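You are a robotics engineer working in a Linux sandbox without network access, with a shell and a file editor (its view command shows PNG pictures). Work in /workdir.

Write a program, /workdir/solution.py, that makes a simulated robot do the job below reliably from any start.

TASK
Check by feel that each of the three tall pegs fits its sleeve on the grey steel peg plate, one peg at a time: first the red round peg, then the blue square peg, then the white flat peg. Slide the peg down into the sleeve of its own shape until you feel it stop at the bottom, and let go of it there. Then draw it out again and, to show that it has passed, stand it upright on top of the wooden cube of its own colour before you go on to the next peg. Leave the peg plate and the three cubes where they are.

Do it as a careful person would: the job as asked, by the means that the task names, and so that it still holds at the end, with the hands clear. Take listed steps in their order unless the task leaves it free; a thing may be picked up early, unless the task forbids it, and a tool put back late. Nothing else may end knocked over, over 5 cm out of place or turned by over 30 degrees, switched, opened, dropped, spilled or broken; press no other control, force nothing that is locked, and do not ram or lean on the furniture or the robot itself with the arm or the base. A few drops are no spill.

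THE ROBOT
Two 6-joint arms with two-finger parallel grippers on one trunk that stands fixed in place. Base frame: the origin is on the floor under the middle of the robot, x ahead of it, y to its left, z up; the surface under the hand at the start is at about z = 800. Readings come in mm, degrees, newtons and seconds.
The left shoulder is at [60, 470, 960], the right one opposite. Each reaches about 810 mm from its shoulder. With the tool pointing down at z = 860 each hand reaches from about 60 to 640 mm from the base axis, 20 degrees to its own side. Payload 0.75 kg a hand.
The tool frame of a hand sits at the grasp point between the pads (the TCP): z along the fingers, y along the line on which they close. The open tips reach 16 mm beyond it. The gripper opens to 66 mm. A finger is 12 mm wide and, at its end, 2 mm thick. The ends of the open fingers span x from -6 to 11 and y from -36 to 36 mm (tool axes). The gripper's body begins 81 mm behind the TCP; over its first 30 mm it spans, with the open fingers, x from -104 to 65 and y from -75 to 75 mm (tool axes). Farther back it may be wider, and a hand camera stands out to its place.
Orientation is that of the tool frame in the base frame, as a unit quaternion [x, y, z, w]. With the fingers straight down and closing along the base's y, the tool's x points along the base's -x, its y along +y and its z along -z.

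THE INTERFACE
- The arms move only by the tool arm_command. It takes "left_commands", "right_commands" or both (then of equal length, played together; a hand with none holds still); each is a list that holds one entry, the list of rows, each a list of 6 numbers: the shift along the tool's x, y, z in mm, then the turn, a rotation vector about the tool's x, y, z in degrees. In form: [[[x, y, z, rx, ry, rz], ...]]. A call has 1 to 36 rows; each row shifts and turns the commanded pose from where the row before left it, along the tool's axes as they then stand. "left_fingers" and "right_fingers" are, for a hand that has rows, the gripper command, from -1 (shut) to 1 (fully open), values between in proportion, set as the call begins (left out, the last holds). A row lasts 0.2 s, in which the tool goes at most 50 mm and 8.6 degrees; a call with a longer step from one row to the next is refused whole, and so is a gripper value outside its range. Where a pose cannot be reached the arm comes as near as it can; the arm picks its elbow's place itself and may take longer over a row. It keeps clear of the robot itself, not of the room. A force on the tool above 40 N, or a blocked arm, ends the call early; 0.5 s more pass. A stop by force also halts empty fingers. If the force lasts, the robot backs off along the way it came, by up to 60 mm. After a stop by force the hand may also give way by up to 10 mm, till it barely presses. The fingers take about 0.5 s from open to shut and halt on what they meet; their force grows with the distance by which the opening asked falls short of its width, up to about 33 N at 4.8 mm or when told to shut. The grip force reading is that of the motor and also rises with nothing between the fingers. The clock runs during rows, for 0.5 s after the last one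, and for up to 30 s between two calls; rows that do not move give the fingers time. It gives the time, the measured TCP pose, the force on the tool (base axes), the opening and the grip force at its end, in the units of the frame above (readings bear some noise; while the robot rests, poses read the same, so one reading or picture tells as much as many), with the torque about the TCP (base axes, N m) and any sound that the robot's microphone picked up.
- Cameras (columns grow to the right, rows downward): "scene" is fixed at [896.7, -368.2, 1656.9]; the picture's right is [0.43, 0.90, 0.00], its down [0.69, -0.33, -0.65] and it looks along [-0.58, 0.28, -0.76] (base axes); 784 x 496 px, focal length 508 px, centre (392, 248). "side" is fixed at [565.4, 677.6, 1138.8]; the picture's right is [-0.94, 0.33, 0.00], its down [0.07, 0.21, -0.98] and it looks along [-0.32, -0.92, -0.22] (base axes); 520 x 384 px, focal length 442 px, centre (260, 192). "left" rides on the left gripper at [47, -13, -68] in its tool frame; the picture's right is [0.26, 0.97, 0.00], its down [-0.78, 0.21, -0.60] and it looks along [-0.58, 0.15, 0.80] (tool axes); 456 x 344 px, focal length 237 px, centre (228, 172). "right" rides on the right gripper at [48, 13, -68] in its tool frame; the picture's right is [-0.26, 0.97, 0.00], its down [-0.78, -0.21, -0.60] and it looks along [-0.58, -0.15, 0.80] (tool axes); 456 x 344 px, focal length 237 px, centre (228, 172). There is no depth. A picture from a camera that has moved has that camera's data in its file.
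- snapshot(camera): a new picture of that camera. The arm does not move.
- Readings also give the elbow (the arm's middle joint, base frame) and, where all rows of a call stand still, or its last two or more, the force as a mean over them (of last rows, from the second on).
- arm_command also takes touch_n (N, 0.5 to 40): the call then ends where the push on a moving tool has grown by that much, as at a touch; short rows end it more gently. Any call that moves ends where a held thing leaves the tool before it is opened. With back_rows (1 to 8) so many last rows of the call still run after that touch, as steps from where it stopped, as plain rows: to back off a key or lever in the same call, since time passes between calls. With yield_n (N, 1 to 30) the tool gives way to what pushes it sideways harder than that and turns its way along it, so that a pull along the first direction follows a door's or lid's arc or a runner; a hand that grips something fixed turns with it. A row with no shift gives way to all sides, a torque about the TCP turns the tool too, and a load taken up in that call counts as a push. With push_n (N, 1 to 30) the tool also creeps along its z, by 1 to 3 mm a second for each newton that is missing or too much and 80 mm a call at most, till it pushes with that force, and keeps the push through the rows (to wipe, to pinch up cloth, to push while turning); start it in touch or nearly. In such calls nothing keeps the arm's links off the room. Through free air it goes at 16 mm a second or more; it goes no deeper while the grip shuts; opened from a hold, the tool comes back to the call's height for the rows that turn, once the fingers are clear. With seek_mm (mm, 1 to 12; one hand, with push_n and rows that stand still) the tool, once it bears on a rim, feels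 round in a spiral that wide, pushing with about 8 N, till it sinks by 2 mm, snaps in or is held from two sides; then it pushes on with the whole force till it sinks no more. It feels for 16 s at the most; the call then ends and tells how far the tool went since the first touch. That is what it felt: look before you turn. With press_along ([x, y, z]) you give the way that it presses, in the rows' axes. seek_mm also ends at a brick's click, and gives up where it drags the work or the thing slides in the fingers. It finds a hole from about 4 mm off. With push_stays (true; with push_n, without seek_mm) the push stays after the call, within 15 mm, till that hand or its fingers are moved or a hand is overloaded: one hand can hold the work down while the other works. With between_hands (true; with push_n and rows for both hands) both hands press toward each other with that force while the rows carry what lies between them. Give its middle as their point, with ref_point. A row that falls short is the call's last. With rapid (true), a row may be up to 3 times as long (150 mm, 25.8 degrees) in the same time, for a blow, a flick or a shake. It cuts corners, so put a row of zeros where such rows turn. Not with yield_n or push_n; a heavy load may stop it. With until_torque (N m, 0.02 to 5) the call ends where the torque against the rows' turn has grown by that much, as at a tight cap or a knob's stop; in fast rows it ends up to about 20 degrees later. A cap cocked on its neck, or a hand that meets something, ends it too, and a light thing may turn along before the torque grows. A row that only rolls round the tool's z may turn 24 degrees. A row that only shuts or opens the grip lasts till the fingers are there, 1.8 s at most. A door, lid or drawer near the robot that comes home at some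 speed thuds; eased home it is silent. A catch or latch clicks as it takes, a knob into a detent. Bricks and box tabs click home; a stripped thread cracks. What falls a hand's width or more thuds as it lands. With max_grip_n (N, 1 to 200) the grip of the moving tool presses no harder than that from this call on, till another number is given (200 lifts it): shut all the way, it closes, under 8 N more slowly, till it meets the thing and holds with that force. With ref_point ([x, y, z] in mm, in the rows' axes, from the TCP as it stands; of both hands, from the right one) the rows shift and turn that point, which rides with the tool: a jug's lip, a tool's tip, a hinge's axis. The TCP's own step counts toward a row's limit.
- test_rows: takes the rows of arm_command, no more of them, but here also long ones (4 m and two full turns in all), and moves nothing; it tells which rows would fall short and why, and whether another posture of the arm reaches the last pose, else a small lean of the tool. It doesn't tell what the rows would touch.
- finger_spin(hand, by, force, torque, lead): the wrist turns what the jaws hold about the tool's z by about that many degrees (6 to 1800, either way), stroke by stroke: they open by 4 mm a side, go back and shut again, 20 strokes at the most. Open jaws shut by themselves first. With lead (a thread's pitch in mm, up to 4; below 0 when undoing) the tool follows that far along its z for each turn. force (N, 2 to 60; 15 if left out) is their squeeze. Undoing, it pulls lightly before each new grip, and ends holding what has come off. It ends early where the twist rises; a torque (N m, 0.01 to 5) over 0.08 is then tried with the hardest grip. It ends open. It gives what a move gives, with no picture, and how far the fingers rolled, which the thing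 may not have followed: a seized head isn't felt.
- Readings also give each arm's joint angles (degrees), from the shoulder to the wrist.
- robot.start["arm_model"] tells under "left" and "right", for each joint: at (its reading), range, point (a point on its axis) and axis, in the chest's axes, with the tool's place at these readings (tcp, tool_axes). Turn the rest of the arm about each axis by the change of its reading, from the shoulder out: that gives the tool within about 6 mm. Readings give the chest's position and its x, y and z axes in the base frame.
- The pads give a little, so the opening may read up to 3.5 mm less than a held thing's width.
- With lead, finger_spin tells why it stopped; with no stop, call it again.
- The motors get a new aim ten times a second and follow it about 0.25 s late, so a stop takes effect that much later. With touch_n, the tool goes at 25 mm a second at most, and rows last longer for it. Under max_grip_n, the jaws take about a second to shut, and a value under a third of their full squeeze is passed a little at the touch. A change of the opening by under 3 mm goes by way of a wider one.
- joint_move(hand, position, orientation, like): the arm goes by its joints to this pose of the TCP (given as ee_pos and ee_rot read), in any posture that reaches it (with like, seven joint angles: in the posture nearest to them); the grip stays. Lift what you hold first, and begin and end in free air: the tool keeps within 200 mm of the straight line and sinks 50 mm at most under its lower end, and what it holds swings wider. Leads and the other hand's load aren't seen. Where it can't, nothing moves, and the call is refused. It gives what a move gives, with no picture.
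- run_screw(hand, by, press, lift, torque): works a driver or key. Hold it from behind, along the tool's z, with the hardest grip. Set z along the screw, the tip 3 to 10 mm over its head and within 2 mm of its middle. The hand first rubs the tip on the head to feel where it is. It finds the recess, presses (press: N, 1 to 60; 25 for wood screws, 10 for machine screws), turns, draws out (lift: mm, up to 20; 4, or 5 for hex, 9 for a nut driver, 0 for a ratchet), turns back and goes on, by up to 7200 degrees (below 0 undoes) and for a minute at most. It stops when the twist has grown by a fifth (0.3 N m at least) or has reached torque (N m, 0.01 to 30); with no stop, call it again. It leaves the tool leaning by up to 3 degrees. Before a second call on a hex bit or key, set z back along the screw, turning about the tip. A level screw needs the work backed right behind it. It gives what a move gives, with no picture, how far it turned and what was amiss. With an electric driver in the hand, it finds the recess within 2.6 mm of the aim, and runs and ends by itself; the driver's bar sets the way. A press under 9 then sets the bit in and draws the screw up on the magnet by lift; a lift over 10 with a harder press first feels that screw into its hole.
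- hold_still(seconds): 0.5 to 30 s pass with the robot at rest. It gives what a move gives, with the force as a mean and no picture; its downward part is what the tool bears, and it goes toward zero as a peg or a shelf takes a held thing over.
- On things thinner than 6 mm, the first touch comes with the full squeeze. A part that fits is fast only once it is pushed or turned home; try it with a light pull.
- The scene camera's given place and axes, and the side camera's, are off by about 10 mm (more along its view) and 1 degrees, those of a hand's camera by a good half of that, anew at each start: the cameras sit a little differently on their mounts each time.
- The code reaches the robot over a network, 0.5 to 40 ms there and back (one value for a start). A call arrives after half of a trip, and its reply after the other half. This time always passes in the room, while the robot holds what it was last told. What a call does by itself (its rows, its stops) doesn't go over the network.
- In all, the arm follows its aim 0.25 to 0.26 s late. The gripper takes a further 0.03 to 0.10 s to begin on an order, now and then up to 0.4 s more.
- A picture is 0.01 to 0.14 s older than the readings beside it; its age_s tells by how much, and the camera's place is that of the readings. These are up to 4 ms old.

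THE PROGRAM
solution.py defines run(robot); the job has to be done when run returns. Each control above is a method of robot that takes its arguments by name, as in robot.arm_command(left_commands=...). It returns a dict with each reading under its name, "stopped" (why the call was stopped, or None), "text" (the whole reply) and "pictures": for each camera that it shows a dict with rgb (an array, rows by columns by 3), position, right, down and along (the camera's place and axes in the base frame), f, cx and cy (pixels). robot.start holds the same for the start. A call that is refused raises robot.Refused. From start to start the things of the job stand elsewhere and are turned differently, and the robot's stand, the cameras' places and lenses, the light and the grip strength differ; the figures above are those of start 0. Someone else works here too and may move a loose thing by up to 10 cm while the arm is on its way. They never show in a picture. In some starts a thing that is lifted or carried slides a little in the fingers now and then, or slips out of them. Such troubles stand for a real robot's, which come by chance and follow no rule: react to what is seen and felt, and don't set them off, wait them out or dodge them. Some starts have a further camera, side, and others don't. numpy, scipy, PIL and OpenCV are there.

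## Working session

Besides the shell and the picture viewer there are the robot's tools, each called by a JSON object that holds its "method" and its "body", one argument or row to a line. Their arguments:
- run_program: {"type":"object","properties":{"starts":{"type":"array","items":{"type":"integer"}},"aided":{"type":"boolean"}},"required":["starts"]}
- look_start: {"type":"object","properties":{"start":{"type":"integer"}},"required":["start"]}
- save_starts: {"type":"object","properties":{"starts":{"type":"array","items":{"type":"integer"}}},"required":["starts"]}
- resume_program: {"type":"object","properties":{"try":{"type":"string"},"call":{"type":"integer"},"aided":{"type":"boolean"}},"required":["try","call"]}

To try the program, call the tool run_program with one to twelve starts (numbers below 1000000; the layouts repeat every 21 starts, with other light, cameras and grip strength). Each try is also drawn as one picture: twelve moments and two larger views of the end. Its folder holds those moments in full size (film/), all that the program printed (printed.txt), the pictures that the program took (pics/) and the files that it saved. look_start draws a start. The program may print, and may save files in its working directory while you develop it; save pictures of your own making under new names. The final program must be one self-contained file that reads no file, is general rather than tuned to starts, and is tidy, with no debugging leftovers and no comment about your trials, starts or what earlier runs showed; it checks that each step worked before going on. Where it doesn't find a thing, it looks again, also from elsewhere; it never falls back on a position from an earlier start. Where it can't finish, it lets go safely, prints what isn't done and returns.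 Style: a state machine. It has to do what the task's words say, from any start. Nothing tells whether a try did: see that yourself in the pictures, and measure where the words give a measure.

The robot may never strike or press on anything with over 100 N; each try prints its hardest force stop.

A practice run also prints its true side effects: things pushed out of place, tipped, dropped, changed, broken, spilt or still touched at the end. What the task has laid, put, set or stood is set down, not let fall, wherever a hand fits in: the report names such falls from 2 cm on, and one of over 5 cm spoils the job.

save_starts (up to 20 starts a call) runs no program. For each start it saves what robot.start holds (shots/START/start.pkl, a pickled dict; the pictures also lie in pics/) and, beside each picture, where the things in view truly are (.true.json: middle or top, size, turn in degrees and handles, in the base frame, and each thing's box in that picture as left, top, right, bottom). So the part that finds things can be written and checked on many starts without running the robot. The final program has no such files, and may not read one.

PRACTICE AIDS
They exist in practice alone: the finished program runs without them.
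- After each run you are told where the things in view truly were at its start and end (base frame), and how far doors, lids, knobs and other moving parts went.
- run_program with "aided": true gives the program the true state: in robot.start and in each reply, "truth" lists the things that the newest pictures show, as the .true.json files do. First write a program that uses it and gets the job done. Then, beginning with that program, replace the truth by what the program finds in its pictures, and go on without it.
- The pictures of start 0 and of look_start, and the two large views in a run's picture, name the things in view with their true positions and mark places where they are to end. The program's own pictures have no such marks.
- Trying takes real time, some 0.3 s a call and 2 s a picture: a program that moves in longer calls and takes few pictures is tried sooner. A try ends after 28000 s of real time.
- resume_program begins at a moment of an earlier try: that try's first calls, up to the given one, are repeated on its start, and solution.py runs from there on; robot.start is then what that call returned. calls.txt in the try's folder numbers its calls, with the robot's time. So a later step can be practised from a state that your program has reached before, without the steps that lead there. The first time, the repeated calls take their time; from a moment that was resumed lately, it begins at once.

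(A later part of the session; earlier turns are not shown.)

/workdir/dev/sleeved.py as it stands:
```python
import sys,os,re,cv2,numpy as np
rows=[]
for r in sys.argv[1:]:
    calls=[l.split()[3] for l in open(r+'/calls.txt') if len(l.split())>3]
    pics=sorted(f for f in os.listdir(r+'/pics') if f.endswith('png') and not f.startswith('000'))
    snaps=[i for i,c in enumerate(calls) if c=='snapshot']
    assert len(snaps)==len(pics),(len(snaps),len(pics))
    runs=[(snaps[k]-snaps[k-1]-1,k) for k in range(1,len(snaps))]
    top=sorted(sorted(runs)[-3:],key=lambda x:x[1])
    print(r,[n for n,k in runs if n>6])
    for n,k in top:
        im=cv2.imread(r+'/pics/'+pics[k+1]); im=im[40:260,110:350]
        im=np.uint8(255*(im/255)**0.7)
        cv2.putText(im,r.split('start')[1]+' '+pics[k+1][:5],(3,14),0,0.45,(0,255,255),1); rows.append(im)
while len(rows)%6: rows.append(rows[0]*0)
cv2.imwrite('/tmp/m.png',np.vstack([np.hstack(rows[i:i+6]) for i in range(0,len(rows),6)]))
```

View /tmp/m.png

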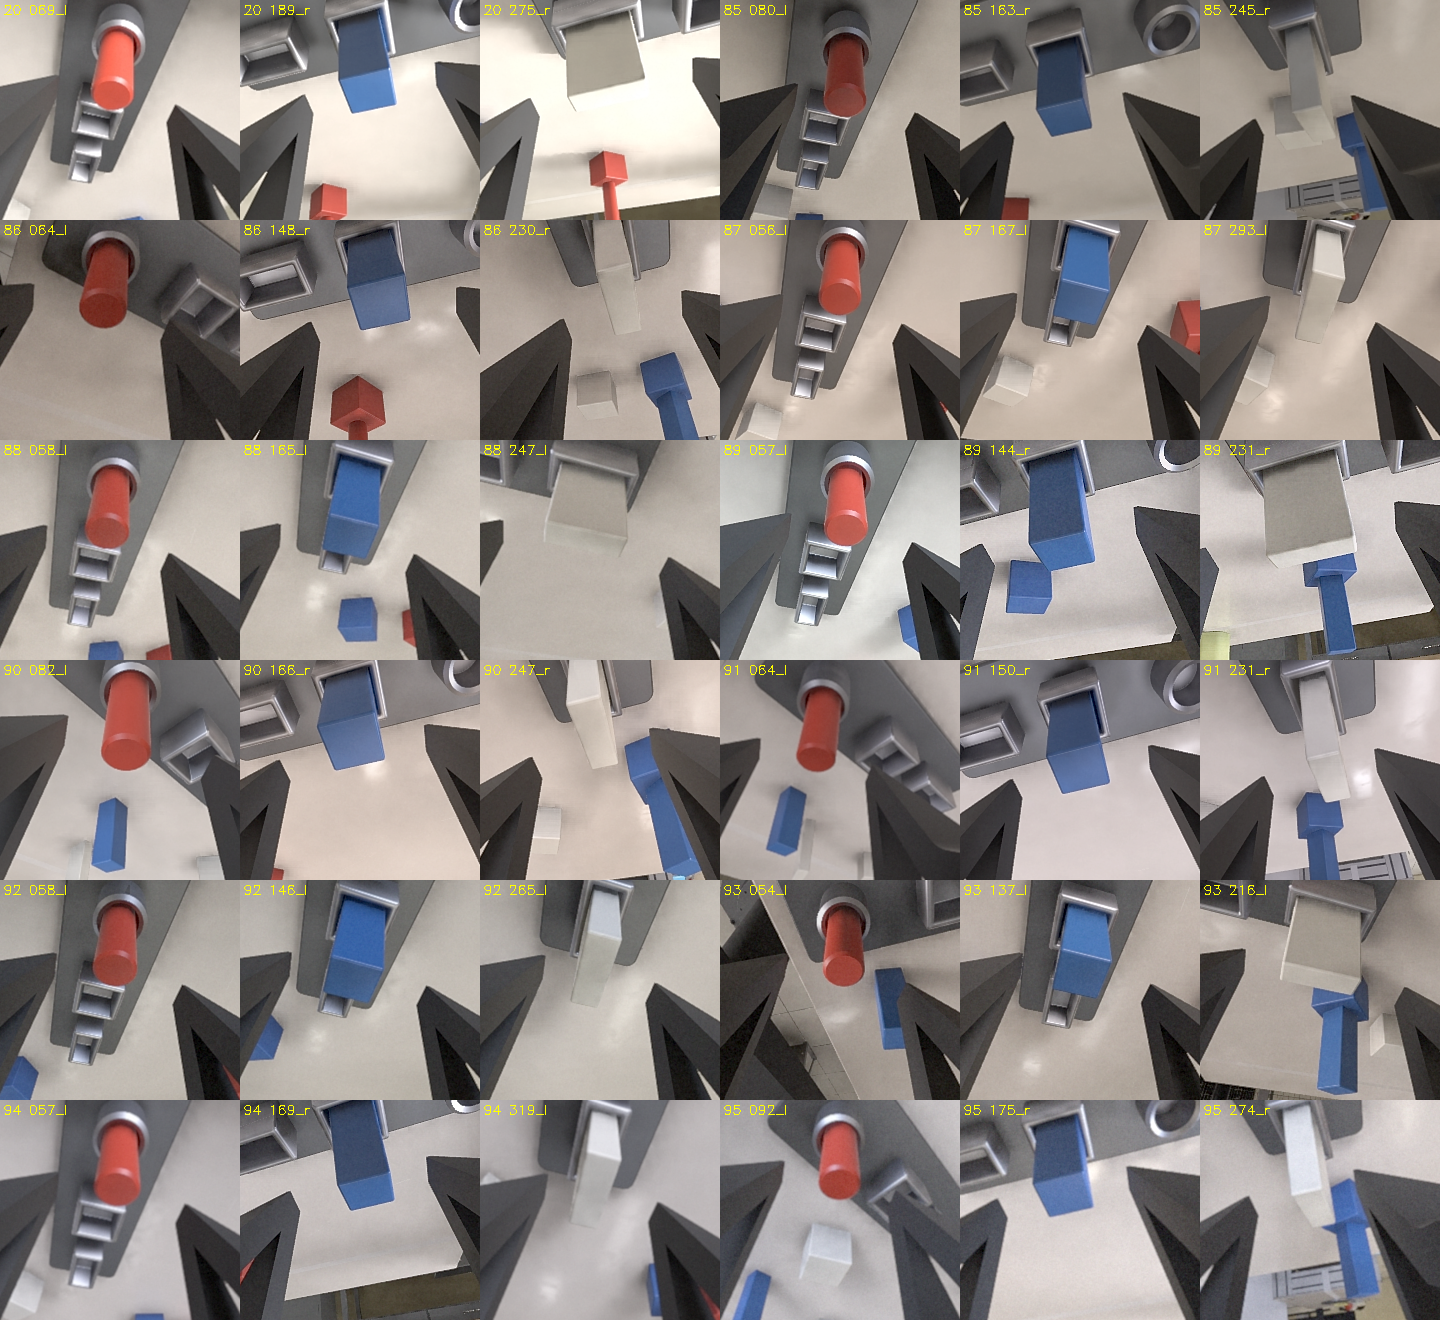

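{"method": "run_program", "body": {
  "starts": [96,97,98,99,100,101,102,103,104,105,41,62],
  "aided": false
}}

```text
start 96: the program ran to its end; ended at 433 s after 268 calls; force stops 0; side effects: none; picture: runs/019_start96/film.png
truly, at the start (base frame, mm): red round peg middle [342.0, 231.0, 837.0], turned -130.0 degrees; round sleeve top [313.0, 50.0, 813.0], turned 0.0 degrees; red wooden block middle [672.0, 120.0, 822.0], turned 89.0 degrees; blue square peg middle [265.0, -91.0, 837.0], turned -78.0 degrees; square sleeve top [383.0, 50.0, 813.0], turned 0.0 degrees; blue wooden block middle [433.0, 143.0, 822.0], turned 36.0 degrees; white flat peg middle [479.0, -76.0, 837.0], turned -13.0 degrees; flat sleeve top [453.0, 50.0, 813.0], turned 0.0 degrees; white wooden block middle [611.0, -56.0, 822.0], turned 70.0 degrees; peg plate middle [383.0, 50.0, 819.0], turned 0.0 degrees
truly, at the end (base frame, mm): red round peg middle [671.0, 120.0, 882.0], turned -168.0 degrees; round sleeve top [313.0, 50.0, 813.0], turned 0.0 degrees; red wooden block middle [672.0, 120.0, 822.0], turned 90.0 degrees; blue square peg middle [433.0, 142.0, 882.0], turned 6.0 degrees; square sleeve top [383.0, 50.0, 813.0], turned 0.0 degrees; blue wooden block middle [433.0, 143.0, 822.0], turned 36.0 degrees; white flat peg middle [611.0, -57.0, 882.0], turned -35.0 degrees; flat sleeve top [453.0, 50.0, 813.0], turned 0.0 degrees; white wooden block middle [611.0, -56.0, 822.0], turned 70.0 degrees; upper clamp knob middle [289.0, -695.0, 1109.0], turned to 0.0 degrees (shut 0.0, open 180.0); peg plate middle [383.0, 50.0, 819.0], turned 0.0 degrees
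truly, parts that move: upper clamp knob turns from 0 (shut) to 180 (open) degrees: 0 at the start, 0 to 0 on the way, 0 at the end
The red peg went down to the bottom of its sleeve.
The red peg stands on the red cube.
The blue peg went down to the bottom of its sleeve.
The blue peg stands on the blue cube.
The white peg did not stop at its seat and is lifted for another go.
The white peg went down to the bottom of its sleeve.
The white peg stands on the white cube.

start 97: the program ran to its end; ended at 403 s after 268 calls; force stops 0; side effects: none; picture: runs/019_start97/film.png
truly, at the start (base frame, mm): red round peg middle [392.0, 65.0, 837.0], turned 114.0 degrees; round sleeve top [260.0, -102.0, 813.0], turned 0.0 degrees; red wooden block middle [596.0, 80.0, 822.0], turned -79.0 degrees; blue square peg middle [293.0, -392.0, 837.0], turned 1.0 degrees; square sleeve top [330.0, -102.0, 813.0], turned 0.0 degrees; blue wooden block middle [605.0, -57.0, 822.0], turned -144.0 degrees; white flat peg middle [421.0, -243.0, 837.0], turned 78.0 degrees; flat sleeve top [400.0, -102.0, 813.0], turned 0.0 degrees; white wooden block middle [364.0, -225.0, 822.0], turned 28.0 degrees; peg plate middle [330.0, -102.0, 819.0], turned 0.0 degrees
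truly, at the end (base frame, mm): red round peg middle [594.0, 79.0, 882.0], turned 47.0 degrees; round sleeve top [260.0, -102.0, 813.0], turned 0.0 degrees; red wooden block middle [596.0, 80.0, 822.0], turned -79.0 degrees; blue square peg middle [605.0, -57.0, 882.0], turned -71.0 degrees; square sleeve top [330.0, -102.0, 813.0], turned 0.0 degrees; blue wooden block middle [605.0, -57.0, 822.0], turned -144.0 degrees; white flat peg middle [364.0, -226.0, 882.0], turned -152.0 degrees; flat sleeve top [400.0, -102.0, 813.0], turned 0.0 degrees; white wooden block middle [364.0, -225.0, 822.0], turned 28.0 degrees; peg plate middle [330.0, -102.0, 819.0], turned 0.0 degrees; upper clamp knob middle [289.0, -695.0, 1109.0], turned to 0.0 degrees (shut 0.0, open 180.0)
truly, parts that move: upper clamp knob turns from 0 (shut) to 180 (open) degrees: 0 at the start, 0 to 0 on the way, 0 at the end
The red peg did not stop at its seat and is lifted for another go.
The red peg went down to the bottom of its sleeve.
The red peg stands on the red cube.
The blue peg went down to the bottom of its sleeve.
The blue peg stands on the blue cube.
The white peg went down to the bottom of its sleeve.
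The white peg stands on the white cube.

start 98: the program ran to its end; ended at 484 s after 292 calls; force stops 0; side effects: none; picture: runs/019_start98/film.png
truly, at the start (base frame, mm): red round peg middle [323.0, 224.0, 837.0], turned -53.0 degrees; round sleeve top [260.0, 153.0, 813.0], turned 0.0 degrees; red wooden block middle [581.0, 351.0, 822.0], turned -49.0 degrees; blue square peg middle [222.0, -46.0, 837.0], turned -146.0 degrees; square sleeve top [330.0, 153.0, 813.0], turned 0.0 degrees; blue wooden block middle [561.0, 65.0, 822.0], turned 42.0 degrees; white flat peg middle [419.0, -137.0, 837.0], turned 27.0 degrees; flat sleeve top [400.0, 153.0, 813.0], turned 0.0 degrees; white wooden block middle [385.0, 53.0, 822.0], turned 55.0 degrees; peg plate middle [330.0, 153.0, 819.0], turned 0.0 degrees
truly, at the end (base frame, mm): red round peg middle [580.0, 350.0, 882.0], turned -95.0 degrees; round sleeve top [260.0, 153.0, 813.0], turned 0.0 degrees; red wooden block middle [581.0, 351.0, 822.0], turned -49.0 degrees; blue square peg middle [561.0, 65.0, 882.0], turned -47.0 degrees; square sleeve top [330.0, 153.0, 813.0], turned 0.0 degrees; blue wooden block middle [561.0, 65.0, 822.0], turned 42.0 degrees; white flat peg middle [383.0, 53.0, 882.0], turned 130.0 degrees; flat sleeve top [400.0, 153.0, 813.0], turned 0.0 degrees; white wooden block middle [385.0, 53.0, 822.0], turned 55.0 degrees; peg plate middle [330.0, 153.0, 819.0], turned 0.0 degrees; upper clamp knob middle [289.0, -695.0, 1109.0], turned to 0.0 degrees (shut 0.0, open 180.0)
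truly, parts that move: upper clamp knob turns from 0 (shut) to 180 (open) degrees: 0 at the start, 0 to 0 on the way, 0 at the end
The red peg went down to the bottom of its sleeve.
The red peg stands on the red cube.
The blue peg went down to the bottom of its sleeve.
The blue peg stands on the blue cube.
The white peg went down to the bottom of its sleeve.
The white peg stands on the white cube.

start 99: the program ran to its end; ended at 457 s after 287 calls; force stops 0; side effects: none; picture: runs/019_start99/film.png
truly, at the start (base frame, mm): red round peg middle [369.0, 272.0, 837.0], turned -96.0 degrees; round sleeve top [260.0, 116.0, 813.0], turned 0.0 degrees; red wooden block middle [467.0, 261.0, 822.0], turned 169.0 degrees; blue square peg middle [244.0, -139.0, 837.0], turned 165.0 degrees; square sleeve top [330.0, 116.0, 813.0], turned 0.0 degrees; blue wooden block middle [519.0, 154.0, 822.0], turned -100.0 degrees; white flat peg middle [441.0, -139.0, 837.0], turned 143.0 degrees; flat sleeve top [400.0, 116.0, 813.0], turned 0.0 degrees; white wooden block middle [583.0, -39.0, 822.0], turned 40.0 degrees; peg plate middle [330.0, 116.0, 819.0], turned 0.0 degrees
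truly, at the end (base frame, mm): red round peg middle [467.0, 260.0, 882.0], turned 172.0 degrees; round sleeve top [261.0, 116.0, 813.0], turned 0.0 degrees; red wooden block middle [468.0, 261.0, 822.0], turned 169.0 degrees; blue square peg middle [518.0, 155.0, 882.0], turned -130.0 degrees; square sleeve top [331.0, 116.0, 813.0], turned 0.0 degrees; blue wooden block middle [519.0, 154.0, 822.0], turned -100.0 degrees; white flat peg middle [584.0, -38.0, 882.0], turned -80.0 degrees; flat sleeve top [401.0, 115.0, 813.0], turned 0.0 degrees; white wooden block middle [583.0, -39.0, 822.0], turned 40.0 degrees; peg plate middle [331.0, 116.0, 819.0], turned 0.0 degrees
The red peg went down to the bottom of its sleeve.
The red peg stands on the red cube.
The blue peg went down to the bottom of its sleeve.
The blue peg stands on the blue cube.
The white peg went down to the bottom of its sleeve.
The white peg stands on the white cube.

start 100: the program ran to its end; ended at 414 s after 263 calls; force stops 0; side effects: none; picture: runs/019_start100/film.png
truly, at the start (base frame, mm): red round peg middle [340.0, 205.0, 837.0], turned 87.0 degrees; round sleeve top [260.0, 2.0, 813.0], turned 0.0 degrees; red wooden block middle [401.0, 157.0, 822.0], turned 33.0 degrees; blue square peg middle [314.0, -119.0, 837.0], turned 40.0 degrees; square sleeve top [330.0, 2.0, 813.0], turned 0.0 degrees; blue wooden block middle [381.0, 85.0, 822.0], turned -3.0 degrees; white flat peg middle [424.0, -112.0, 837.0], turned -139.0 degrees; flat sleeve top [400.0, 2.0, 813.0], turned 0.0 degrees; white wooden block middle [537.0, -138.0, 822.0], turned 29.0 degrees; peg plate middle [330.0, 2.0, 819.0], turned 0.0 degrees
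truly, at the end (base frame, mm): red round peg middle [401.0, 158.0, 882.0], turned 119.0 degrees; round sleeve top [260.0, 2.0, 813.0], turned 0.0 degrees; red wooden block middle [401.0, 157.0, 822.0], turned 33.0 degrees; blue square peg middle [381.0, 84.0, 882.0], turned 102.0 degrees; square sleeve top [330.0, 2.0, 813.0], turned 0.0 degrees; blue wooden block middle [381.0, 85.0, 822.0], turned -3.0 degrees; white flat peg middle [536.0, -139.0, 882.0], turned 119.0 degrees; flat sleeve top [400.0, 2.0, 813.0], turned 0.0 degrees; white wooden block middle [537.0, -138.0, 822.0], turned 29.0 degrees; peg plate middle [330.0, 2.0, 819.0], turned 0.0 degrees
The red peg did not stop at its seat and is lifted for another go.
The red peg went down to the bottom of its sleeve.
The red peg stands on the red cube.
The blue peg went down to the bottom of its sleeve.
The blue peg stands on the blue cube.
The white peg went down to the bottom of its sleeve.
The white peg stands on the white cube.

start 101: the program ran to its end; ended at 475 s after 279 calls; force stops 0; side effects: none; picture: runs/019_start101/film.png
truly, at the start (base frame, mm): red round peg middle [294.0, 236.0, 837.0], turned 155.0 degrees; round sleeve top [260.0, 112.0, 813.0], turned 0.0 degrees; red wooden block middle [580.0, 329.0, 822.0], turned 76.0 degrees; blue square peg middle [229.0, -107.0, 837.0], turned 11.0 degrees; square sleeve top [330.0, 112.0, 813.0], turned 0.0 degrees; blue wooden block middle [532.0, 176.0, 822.0], turned -160.0 degrees; white flat peg middle [352.0, -181.0, 837.0], turned 176.0 degrees; flat sleeve top [400.0, 112.0, 813.0], turned 0.0 degrees; white wooden block middle [399.0, -13.0, 822.0], turned -59.0 degrees; peg plate middle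 [330.0, 112.0, 819.0], turned 0.0 degrees
truly, at the end (base frame, mm): red round peg middle [582.0, 329.0, 882.0], turned 114.0 degrees; round sleeve top [260.0, 111.0, 813.0], turned 0.0 degrees; red wooden block middle [580.0, 329.0, 822.0], turned 76.0 degrees; blue square peg middle [531.0, 177.0, 882.0], turned 50.0 degrees; square sleeve top [330.0, 112.0, 813.0], turned 0.0 degrees; blue wooden block middle [532.0, 176.0, 822.0], turned -160.0 degrees; white flat peg middle [399.0, -14.0, 882.0], turned -59.0 degrees; flat sleeve top [400.0, 112.0, 813.0], turned 0.0 degrees; white wooden block middle [399.0, -13.0, 822.0], turned -59.0 degrees; peg plate middle [330.0, 112.0, 819.0], turned 0.0 degrees; upper clamp knob middle [289.0, -695.0, 1109.0], turned to 0.0 degrees (shut 0.0, open 180.0)
truly, parts that move: upper clamp knob turns from 0 (shut) to 180 (open) degrees: 0 at the start, 0 to 0 on the way, 0 at the end
The red peg went down to the bottom of its sleeve.
The red peg stands on the red cube.
The blue peg went down to the bottom of its sleeve.
The blue peg stands on the blue cube.
The white peg went down to the bottom of its sleeve.
The white peg stands on the white cube.

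start 102: the program ran to its end; ended at 395 s after 242 calls; force stops 0; side effects: none; picture: runs/019_start102/film.png
truly, at the start (base frame, mm): red round peg middle [328.0, 423.0, 837.0], turned -39.0 degrees; round sleeve top [260.0, 143.0, 813.0], turned 0.0 degrees; red wooden block middle [478.0, 243.0, 822.0], turned 159.0 degrees; blue square peg middle [327.0, -60.0, 837.0], turned -12.0 degrees; square sleeve top [330.0, 143.0, 813.0], turned 0.0 degrees; blue wooden block middle [555.0, 204.0, 822.0], turned 44.0 degrees; white flat peg middle [362.0, 50.0, 837.0], turned -129.0 degrees; flat sleeve top [400.0, 143.0, 813.0], turned 0.0 degrees; white wooden block middle [520.0, 52.0, 822.0], turned -104.0 degrees; peg plate middle [330.0, 143.0, 819.0], turned 0.0 degrees
truly, at the end (base frame, mm): red round peg middle [479.0, 242.0, 882.0], turned 154.0 degrees; round sleeve top [260.0, 143.0, 813.0], turned 0.0 degrees; red wooden block middle [478.0, 243.0, 822.0], turned 159.0 degrees; blue square peg middle [555.0, 205.0, 882.0], turned -16.0 degrees; square sleeve top [330.0, 143.0, 813.0], turned 0.0 degrees; blue wooden block middle [555.0, 204.0, 822.0], turned 44.0 degrees; white flat peg middle [520.0, 52.0, 882.0], turned -44.0 degrees; flat sleeve top [400.0, 143.0, 813.0], turned 0.0 degrees; white wooden block middle [520.0, 52.0, 822.0], turned -104.0 degrees; upper clamp knob middle [289.0, -645.0, 1109.0], turned to 0.0 degrees (shut 0.0, open 180.0); peg plate middle [330.0, 143.0, 819.0], turned 0.0 degrees
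truly, parts that move: upper clamp knob turns from 0 (shut) to 180 (open) degrees: 0 at the start, 0 to 0 on the way, 0 at the end
The red peg went down to the bottom of its sleeve.
The red peg stands on the red cube.
The blue peg went down to the bottom of its sleeve.
The blue peg stands on the blue cube.
The white peg went down to the bottom of its sleeve.
The white peg stands on the white cube.

start 103: the program ran to its end; ended at 470 s after 281 calls; force stops 0; side effects: none; picture: runs/019_start103/film.png
truly, at the start (base frame, mm): red round peg middle [330.0, 305.0, 837.0], turned 118.0 degrees; round sleeve top [357.0, 100.0, 813.0], turned 0.0 degrees; red wooden block middle [631.0, 201.0, 822.0], turned 179.0 degrees; blue square peg middle [350.0, -54.0, 837.0], turned -52.0 degrees; square sleeve top [427.0, 100.0, 813.0], turned 0.0 degrees; blue wooden block middle [649.0, 97.0, 822.0], turned 85.0 degrees; white flat peg middle [504.0, -171.0, 837.0], turned 37.0 degrees; flat sleeve top [497.0, 100.0, 813.0], turned 0.0 degrees; white wooden block middle [540.0, -12.0, 822.0], turned 135.0 degrees; peg plate middle [427.0, 100.0, 819.0], turned 0.0 degrees
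truly, at the end (base frame, mm): red round peg middle [630.0, 201.0, 882.0], turned -172.0 degrees; round sleeve top [357.0, 100.0, 813.0], turned 0.0 degrees; red wooden block middle [631.0, 201.0, 822.0], turned 178.0 degrees; blue square peg middle [648.0, 98.0, 882.0], turned 85.0 degrees; square sleeve top [427.0, 100.0, 813.0], turned 0.0 degrees; blue wooden block middle [649.0, 97.0, 822.0], turned 85.0 degrees; white flat peg middle [540.0, -13.0, 882.0], turned 118.0 degrees; flat sleeve top [497.0, 100.0, 813.0], turned 0.0 degrees; white wooden block middle [540.0, -12.0, 822.0], turned 135.0 degrees; upper clamp knob middle [339.0, -645.0, 1109.0], turned to 0.0 degrees (shut 0.0, open 180.0); peg plate middle [427.0, 100.0, 819.0], turned 0.0 degrees
truly, parts that move: upper clamp knob turns from 0 (shut) to 180 (open) degrees: 0 at the start, 0 to 0 on the way, 0 at the end
The red peg went down to the bottom of its sleeve.
The red peg stands on the red cube.
The blue peg went down to the bottom of its sleeve.
The blue peg stands on the blue cube.
The white peg went down to the bottom of its sleeve.
The white peg stands on the white cube.

start 104: the program ran to its end; ended at 394 s after 245 calls; force stops 0; side effects: none; picture: runs/019_start104/film.png
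truly, at the start (base frame, mm): red round peg middle [356.0, 229.0, 837.0], turned 13.0 degrees; round sleeve top [260.0, 29.0, 813.0], turned 0.0 degrees; red wooden block middle [452.0, 298.0, 822.0], turned -48.0 degrees; blue square peg middle [379.0, -235.0, 837.0], turned 124.0 degrees; square sleeve top [330.0, 29.0, 813.0], turned 0.0 degrees; blue wooden block middle [587.0, 147.0, 822.0], turned 134.0 degrees; white flat peg middle [469.0, -77.0, 837.0], turned -58.0 degrees; flat sleeve top [400.0, 29.0, 813.0], turned 0.0 degrees; white wooden block middle [597.0, -64.0, 822.0], turned -138.0 degrees; peg plate middle [330.0, 29.0, 819.0], turned 0.0 degrees
truly, at the end (base frame, mm): red round peg middle [450.0, 299.0, 882.0], turned 53.0 degrees; round sleeve top [260.0, 29.0, 813.0], turned 0.0 degrees; red wooden block middle [452.0, 298.0, 822.0], turned -48.0 degrees; blue square peg middle [587.0, 147.0, 882.0], turned -122.0 degrees; square sleeve top [330.0, 29.0, 813.0], turned 0.0 degrees; blue wooden block middle [587.0, 147.0, 822.0], turned 134.0 degrees; white flat peg middle [598.0, -63.0, 882.0], turned 41.0 degrees; flat sleeve top [400.0, 29.0, 813.0], turned 0.0 degrees; white wooden block middle [597.0, -64.0, 822.0], turned -138.0 degrees; upper clamp knob middle [289.0, -645.0, 1109.0], turned to 0.0 degrees (shut 0.0, open 180.0); peg plate middle [330.0, 29.0, 819.0], turned 0.0 degrees
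truly, parts that move: upper clamp knob turns from 0 (shut) to 180 (open) degrees: 0 at the start, 0 to 0 on the way, 0 at the end
The red peg went down to the bottom of its sleeve.
The red peg stands on the red cube.
The blue peg went down to the bottom of its sleeve.
The blue peg stands on the blue cube.
The white peg went down to the bottom of its sleeve.
The white peg stands on the white cube.

start 105: the program ran to its end; ended at 436 s after 271 calls; force stops 0; side effects: none; picture: runs/019_start105/film.png
truly, at the start (base frame, mm): red round peg middle [247.0, 30.0, 837.0], turned -25.0 degrees; round sleeve top [312.0, -150.0, 813.0], turned 0.0 degrees; red wooden block middle [612.0, 39.0, 822.0], turned 73.0 degrees; blue square peg middle [319.0, -439.0, 837.0], turned 165.0 degrees; square sleeve top [382.0, -150.0, 813.0], turned 0.0 degrees; blue wooden block middle [616.0, -36.0, 822.0], turned 170.0 degrees; white flat peg middle [455.0, -293.0, 837.0], turned 169.0 degrees; flat sleeve top [452.0, -150.0, 813.0], turned 0.0 degrees; white wooden block middle [652.0, -165.0, 822.0], turned -10.0 degrees; peg plate middle [382.0, -150.0, 819.0], turned 0.0 degrees
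truly, at the end (base frame, mm): red round peg middle [611.0, 39.0, 882.0], turned -49.0 degrees; round sleeve top [312.0, -149.0, 813.0], turned 0.0 degrees; red wooden block middle [612.0, 39.0, 822.0], turned 73.0 degrees; blue square peg middle [616.0, -36.0, 882.0], turned 124.0 degrees; square sleeve top [382.0, -149.0, 813.0], turned 0.0 degrees; blue wooden block middle [616.0, -36.0, 822.0], turned 170.0 degrees; white flat peg middle [653.0, -164.0, 882.0], turned -160.0 degrees; flat sleeve top [452.0, -150.0, 813.0], turned 0.0 degrees; white wooden block middle [652.0, -165.0, 822.0], turned -10.0 degrees; peg plate middle [382.0, -149.0, 819.0], turned 0.0 degrees
The red peg went down to the bottom of its sleeve.
The red peg stands on the red cube.
The blue peg went down to the bottom of its sleeve.
The blue peg stands on the blue cube.
The white peg went down to the bottom of its sleeve.
The white peg stands on the white cube.

start 41: the program ran to its end; ended at 396 s after 250 calls; force stops 0; side effects: none; picture: runs/019_start41/film.png
truly, at the start (base frame, mm): red round peg middle [356.0, 229.0, 837.0], turned 13.0 degrees; round sleeve top [260.0, 29.0, 813.0], turned 0.0 degrees; red wooden block middle [452.0, 298.0, 822.0], turned -48.0 degrees; blue square peg middle [379.0, -235.0, 837.0], turned 124.0 degrees; square sleeve top [330.0, 29.0, 813.0], turned 0.0 degrees; blue wooden block middle [587.0, 147.0, 822.0], turned 134.0 degrees; white flat peg middle [469.0, -77.0, 837.0], turned -58.0 degrees; flat sleeve top [400.0, 29.0, 813.0], turned 0.0 degrees; white wooden block middle [597.0, -64.0, 822.0], turned -138.0 degrees; peg plate middle [330.0, 29.0, 819.0], turned 0.0 degrees
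truly, at the end (base frame, mm): red round peg middle [452.0, 299.0, 882.0], turned 55.0 degrees; round sleeve top [260.0, 28.0, 813.0], turned 0.0 degrees; red wooden block middle [452.0, 298.0, 822.0], turned -48.0 degrees; blue square peg middle [588.0, 147.0, 882.0], turned -121.0 degrees; square sleeve top [330.0, 28.0, 813.0], turned 0.0 degrees; blue wooden block middle [587.0, 147.0, 822.0], turned 134.0 degrees; white flat peg middle [597.0, -64.0, 882.0], turned 56.0 degrees; flat sleeve top [400.0, 28.0, 813.0], turned 0.0 degrees; white wooden block middle [597.0, -64.0, 822.0], turned -139.0 degrees; upper clamp knob middle [289.0, -645.0, 1109.0], turned to 0.0 degrees (shut 0.0, open 180.0); peg plate middle [330.0, 28.0, 819.0], turned 0.0 degrees
truly, parts that move: upper clamp knob turns from 0 (shut) to 180 (open) degrees: 0 at the start, 0 to 0 on the way, 0 at the end
The red peg went down to the bottom of its sleeve.
The red peg stands on the red cube.
The blue peg went down to the bottom of its sleeve.
The blue peg stands on the blue cube.
The white peg went down to the bottom of its sleeve.
The white peg stands on the white cube.

start 62: the program ran to its end; ended at 396 s after 248 calls; force stops 0; side effects: none; picture: runs/019_start62/film.png
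truly, at the start (base frame, mm): red round peg middle [356.0, 229.0, 837.0], turned 13.0 degrees; round sleeve top [260.0, 29.0, 813.0], turned 0.0 degrees; red wooden block middle [452.0, 298.0, 822.0], turned -48.0 degrees; blue square peg middle [379.0, -235.0, 837.0], turned 124.0 degrees; square sleeve top [330.0, 29.0, 813.0], turned 0.0 degrees; blue wooden block middle [587.0, 147.0, 822.0], turned 134.0 degrees; white flat peg middle [469.0, -77.0, 837.0], turned -58.0 degrees; flat sleeve top [400.0, 29.0, 813.0], turned 0.0 degrees; white wooden block middle [597.0, -64.0, 822.0], turned -138.0 degrees; peg plate middle [330.0, 29.0, 819.0], turned 0.0 degrees
truly, at the end (base frame, mm): red round peg middle [452.0, 298.0, 882.0], turned 55.0 degrees; round sleeve top [260.0, 29.0, 813.0], turned 0.0 degrees; red wooden block middle [452.0, 298.0, 822.0], turned -48.0 degrees; blue square peg middle [588.0, 147.0, 882.0], turned -121.0 degrees; square sleeve top [330.0, 29.0, 813.0], turned 0.0 degrees; blue wooden block middle [587.0, 147.0, 822.0], turned 134.0 degrees; white flat peg middle [598.0, -64.0, 882.0], turned 11.0 degrees; flat sleeve top [400.0, 29.0, 813.0], turned 0.0 degrees; white wooden block middle [597.0, -64.0, 822.0], turned -138.0 degrees; peg plate middle [330.0, 29.0, 819.0], turned 0.0 degrees
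The red peg went down to the bottom of its sleeve.
The red peg stands on the red cube.
The blue peg went down to the bottom of its sleeve.
The blue peg stands on the blue cube.
The white peg went down to the bottom of its sleeve.
The white peg stands on the white cube.
```

```bash
cd /workdir && python3 dev/sleeved.py runs/019*; grep -c "another go" runs/01[89]*/printed.txt | grep -v ":0"; grep -c "slid" runs/01[89]*/printed.txt | grep -v ":0"; cat runs/01[89]*/printed.txt | sort | uniq -c
```

```text
runs/019_start100 [10, 18, 11, 18, 10, 21, 10]
runs/019_start101 [19, 10, 18, 9, 11, 18, 11]
runs/019_start102 [18, 11, 19, 10, 18, 11]
runs/019_start103 [18, 10, 19, 12, 10, 19, 10]
runs/019_start104 [18, 11, 17, 7, 11, 18, 11]
runs/019_start105 [7, 18, 7, 12, 18, 11, 20, 11]
runs/019_start41 [19, 10, 18, 9, 19, 12]
runs/019_start62 [18, 11, 19, 11, 19, 12]
runs/019_start96 [18, 9, 20, 10, 11, 20, 12]
runs/019_start97 [11, 20, 11, 17, 11, 20, 10]
runs/019_start98 [18, 13, 7, 18, 11, 11, 20, 11]
runs/019_start99 [18, 11, 7, 18, 11, 11, 20, 10]
runs/018_start20/printed.txt:2
runs/018_start85/printed.txt:1
runs/018_start87/printed.txt:1
runs/018_start88/printed.txt:1
runs/018_start90/printed.txt:1
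runs/018_start94/printed.txt:1
runs/018_start95/printed.txt:2
runs/019_start100/printed.txt:1
runs/019_start96/printed.txt:1
runs/019_start97/printed.txt:1
runs/018_start88/printed.txt:2
runs/018_start94/printed.txt:1
      5 The blue peg did not stop at its seat and is lifted for another go.
      3 The blue peg slid in the fingers.
     24 The blue peg stands on the blue cube.
     24 The blue peg went down to the bottom of its sleeve.
      5 The red peg did not stop at its seat and is lifted for another go.
     24 The red peg stands on the red cube.
     24 The red peg went down to the bottom of its sleeve.
      2 The white peg did not stop at its seat and is lifted for another go.
     24 The white peg stands on the white cube.
     24 The white peg went down to the bottom of its sleeve.
```

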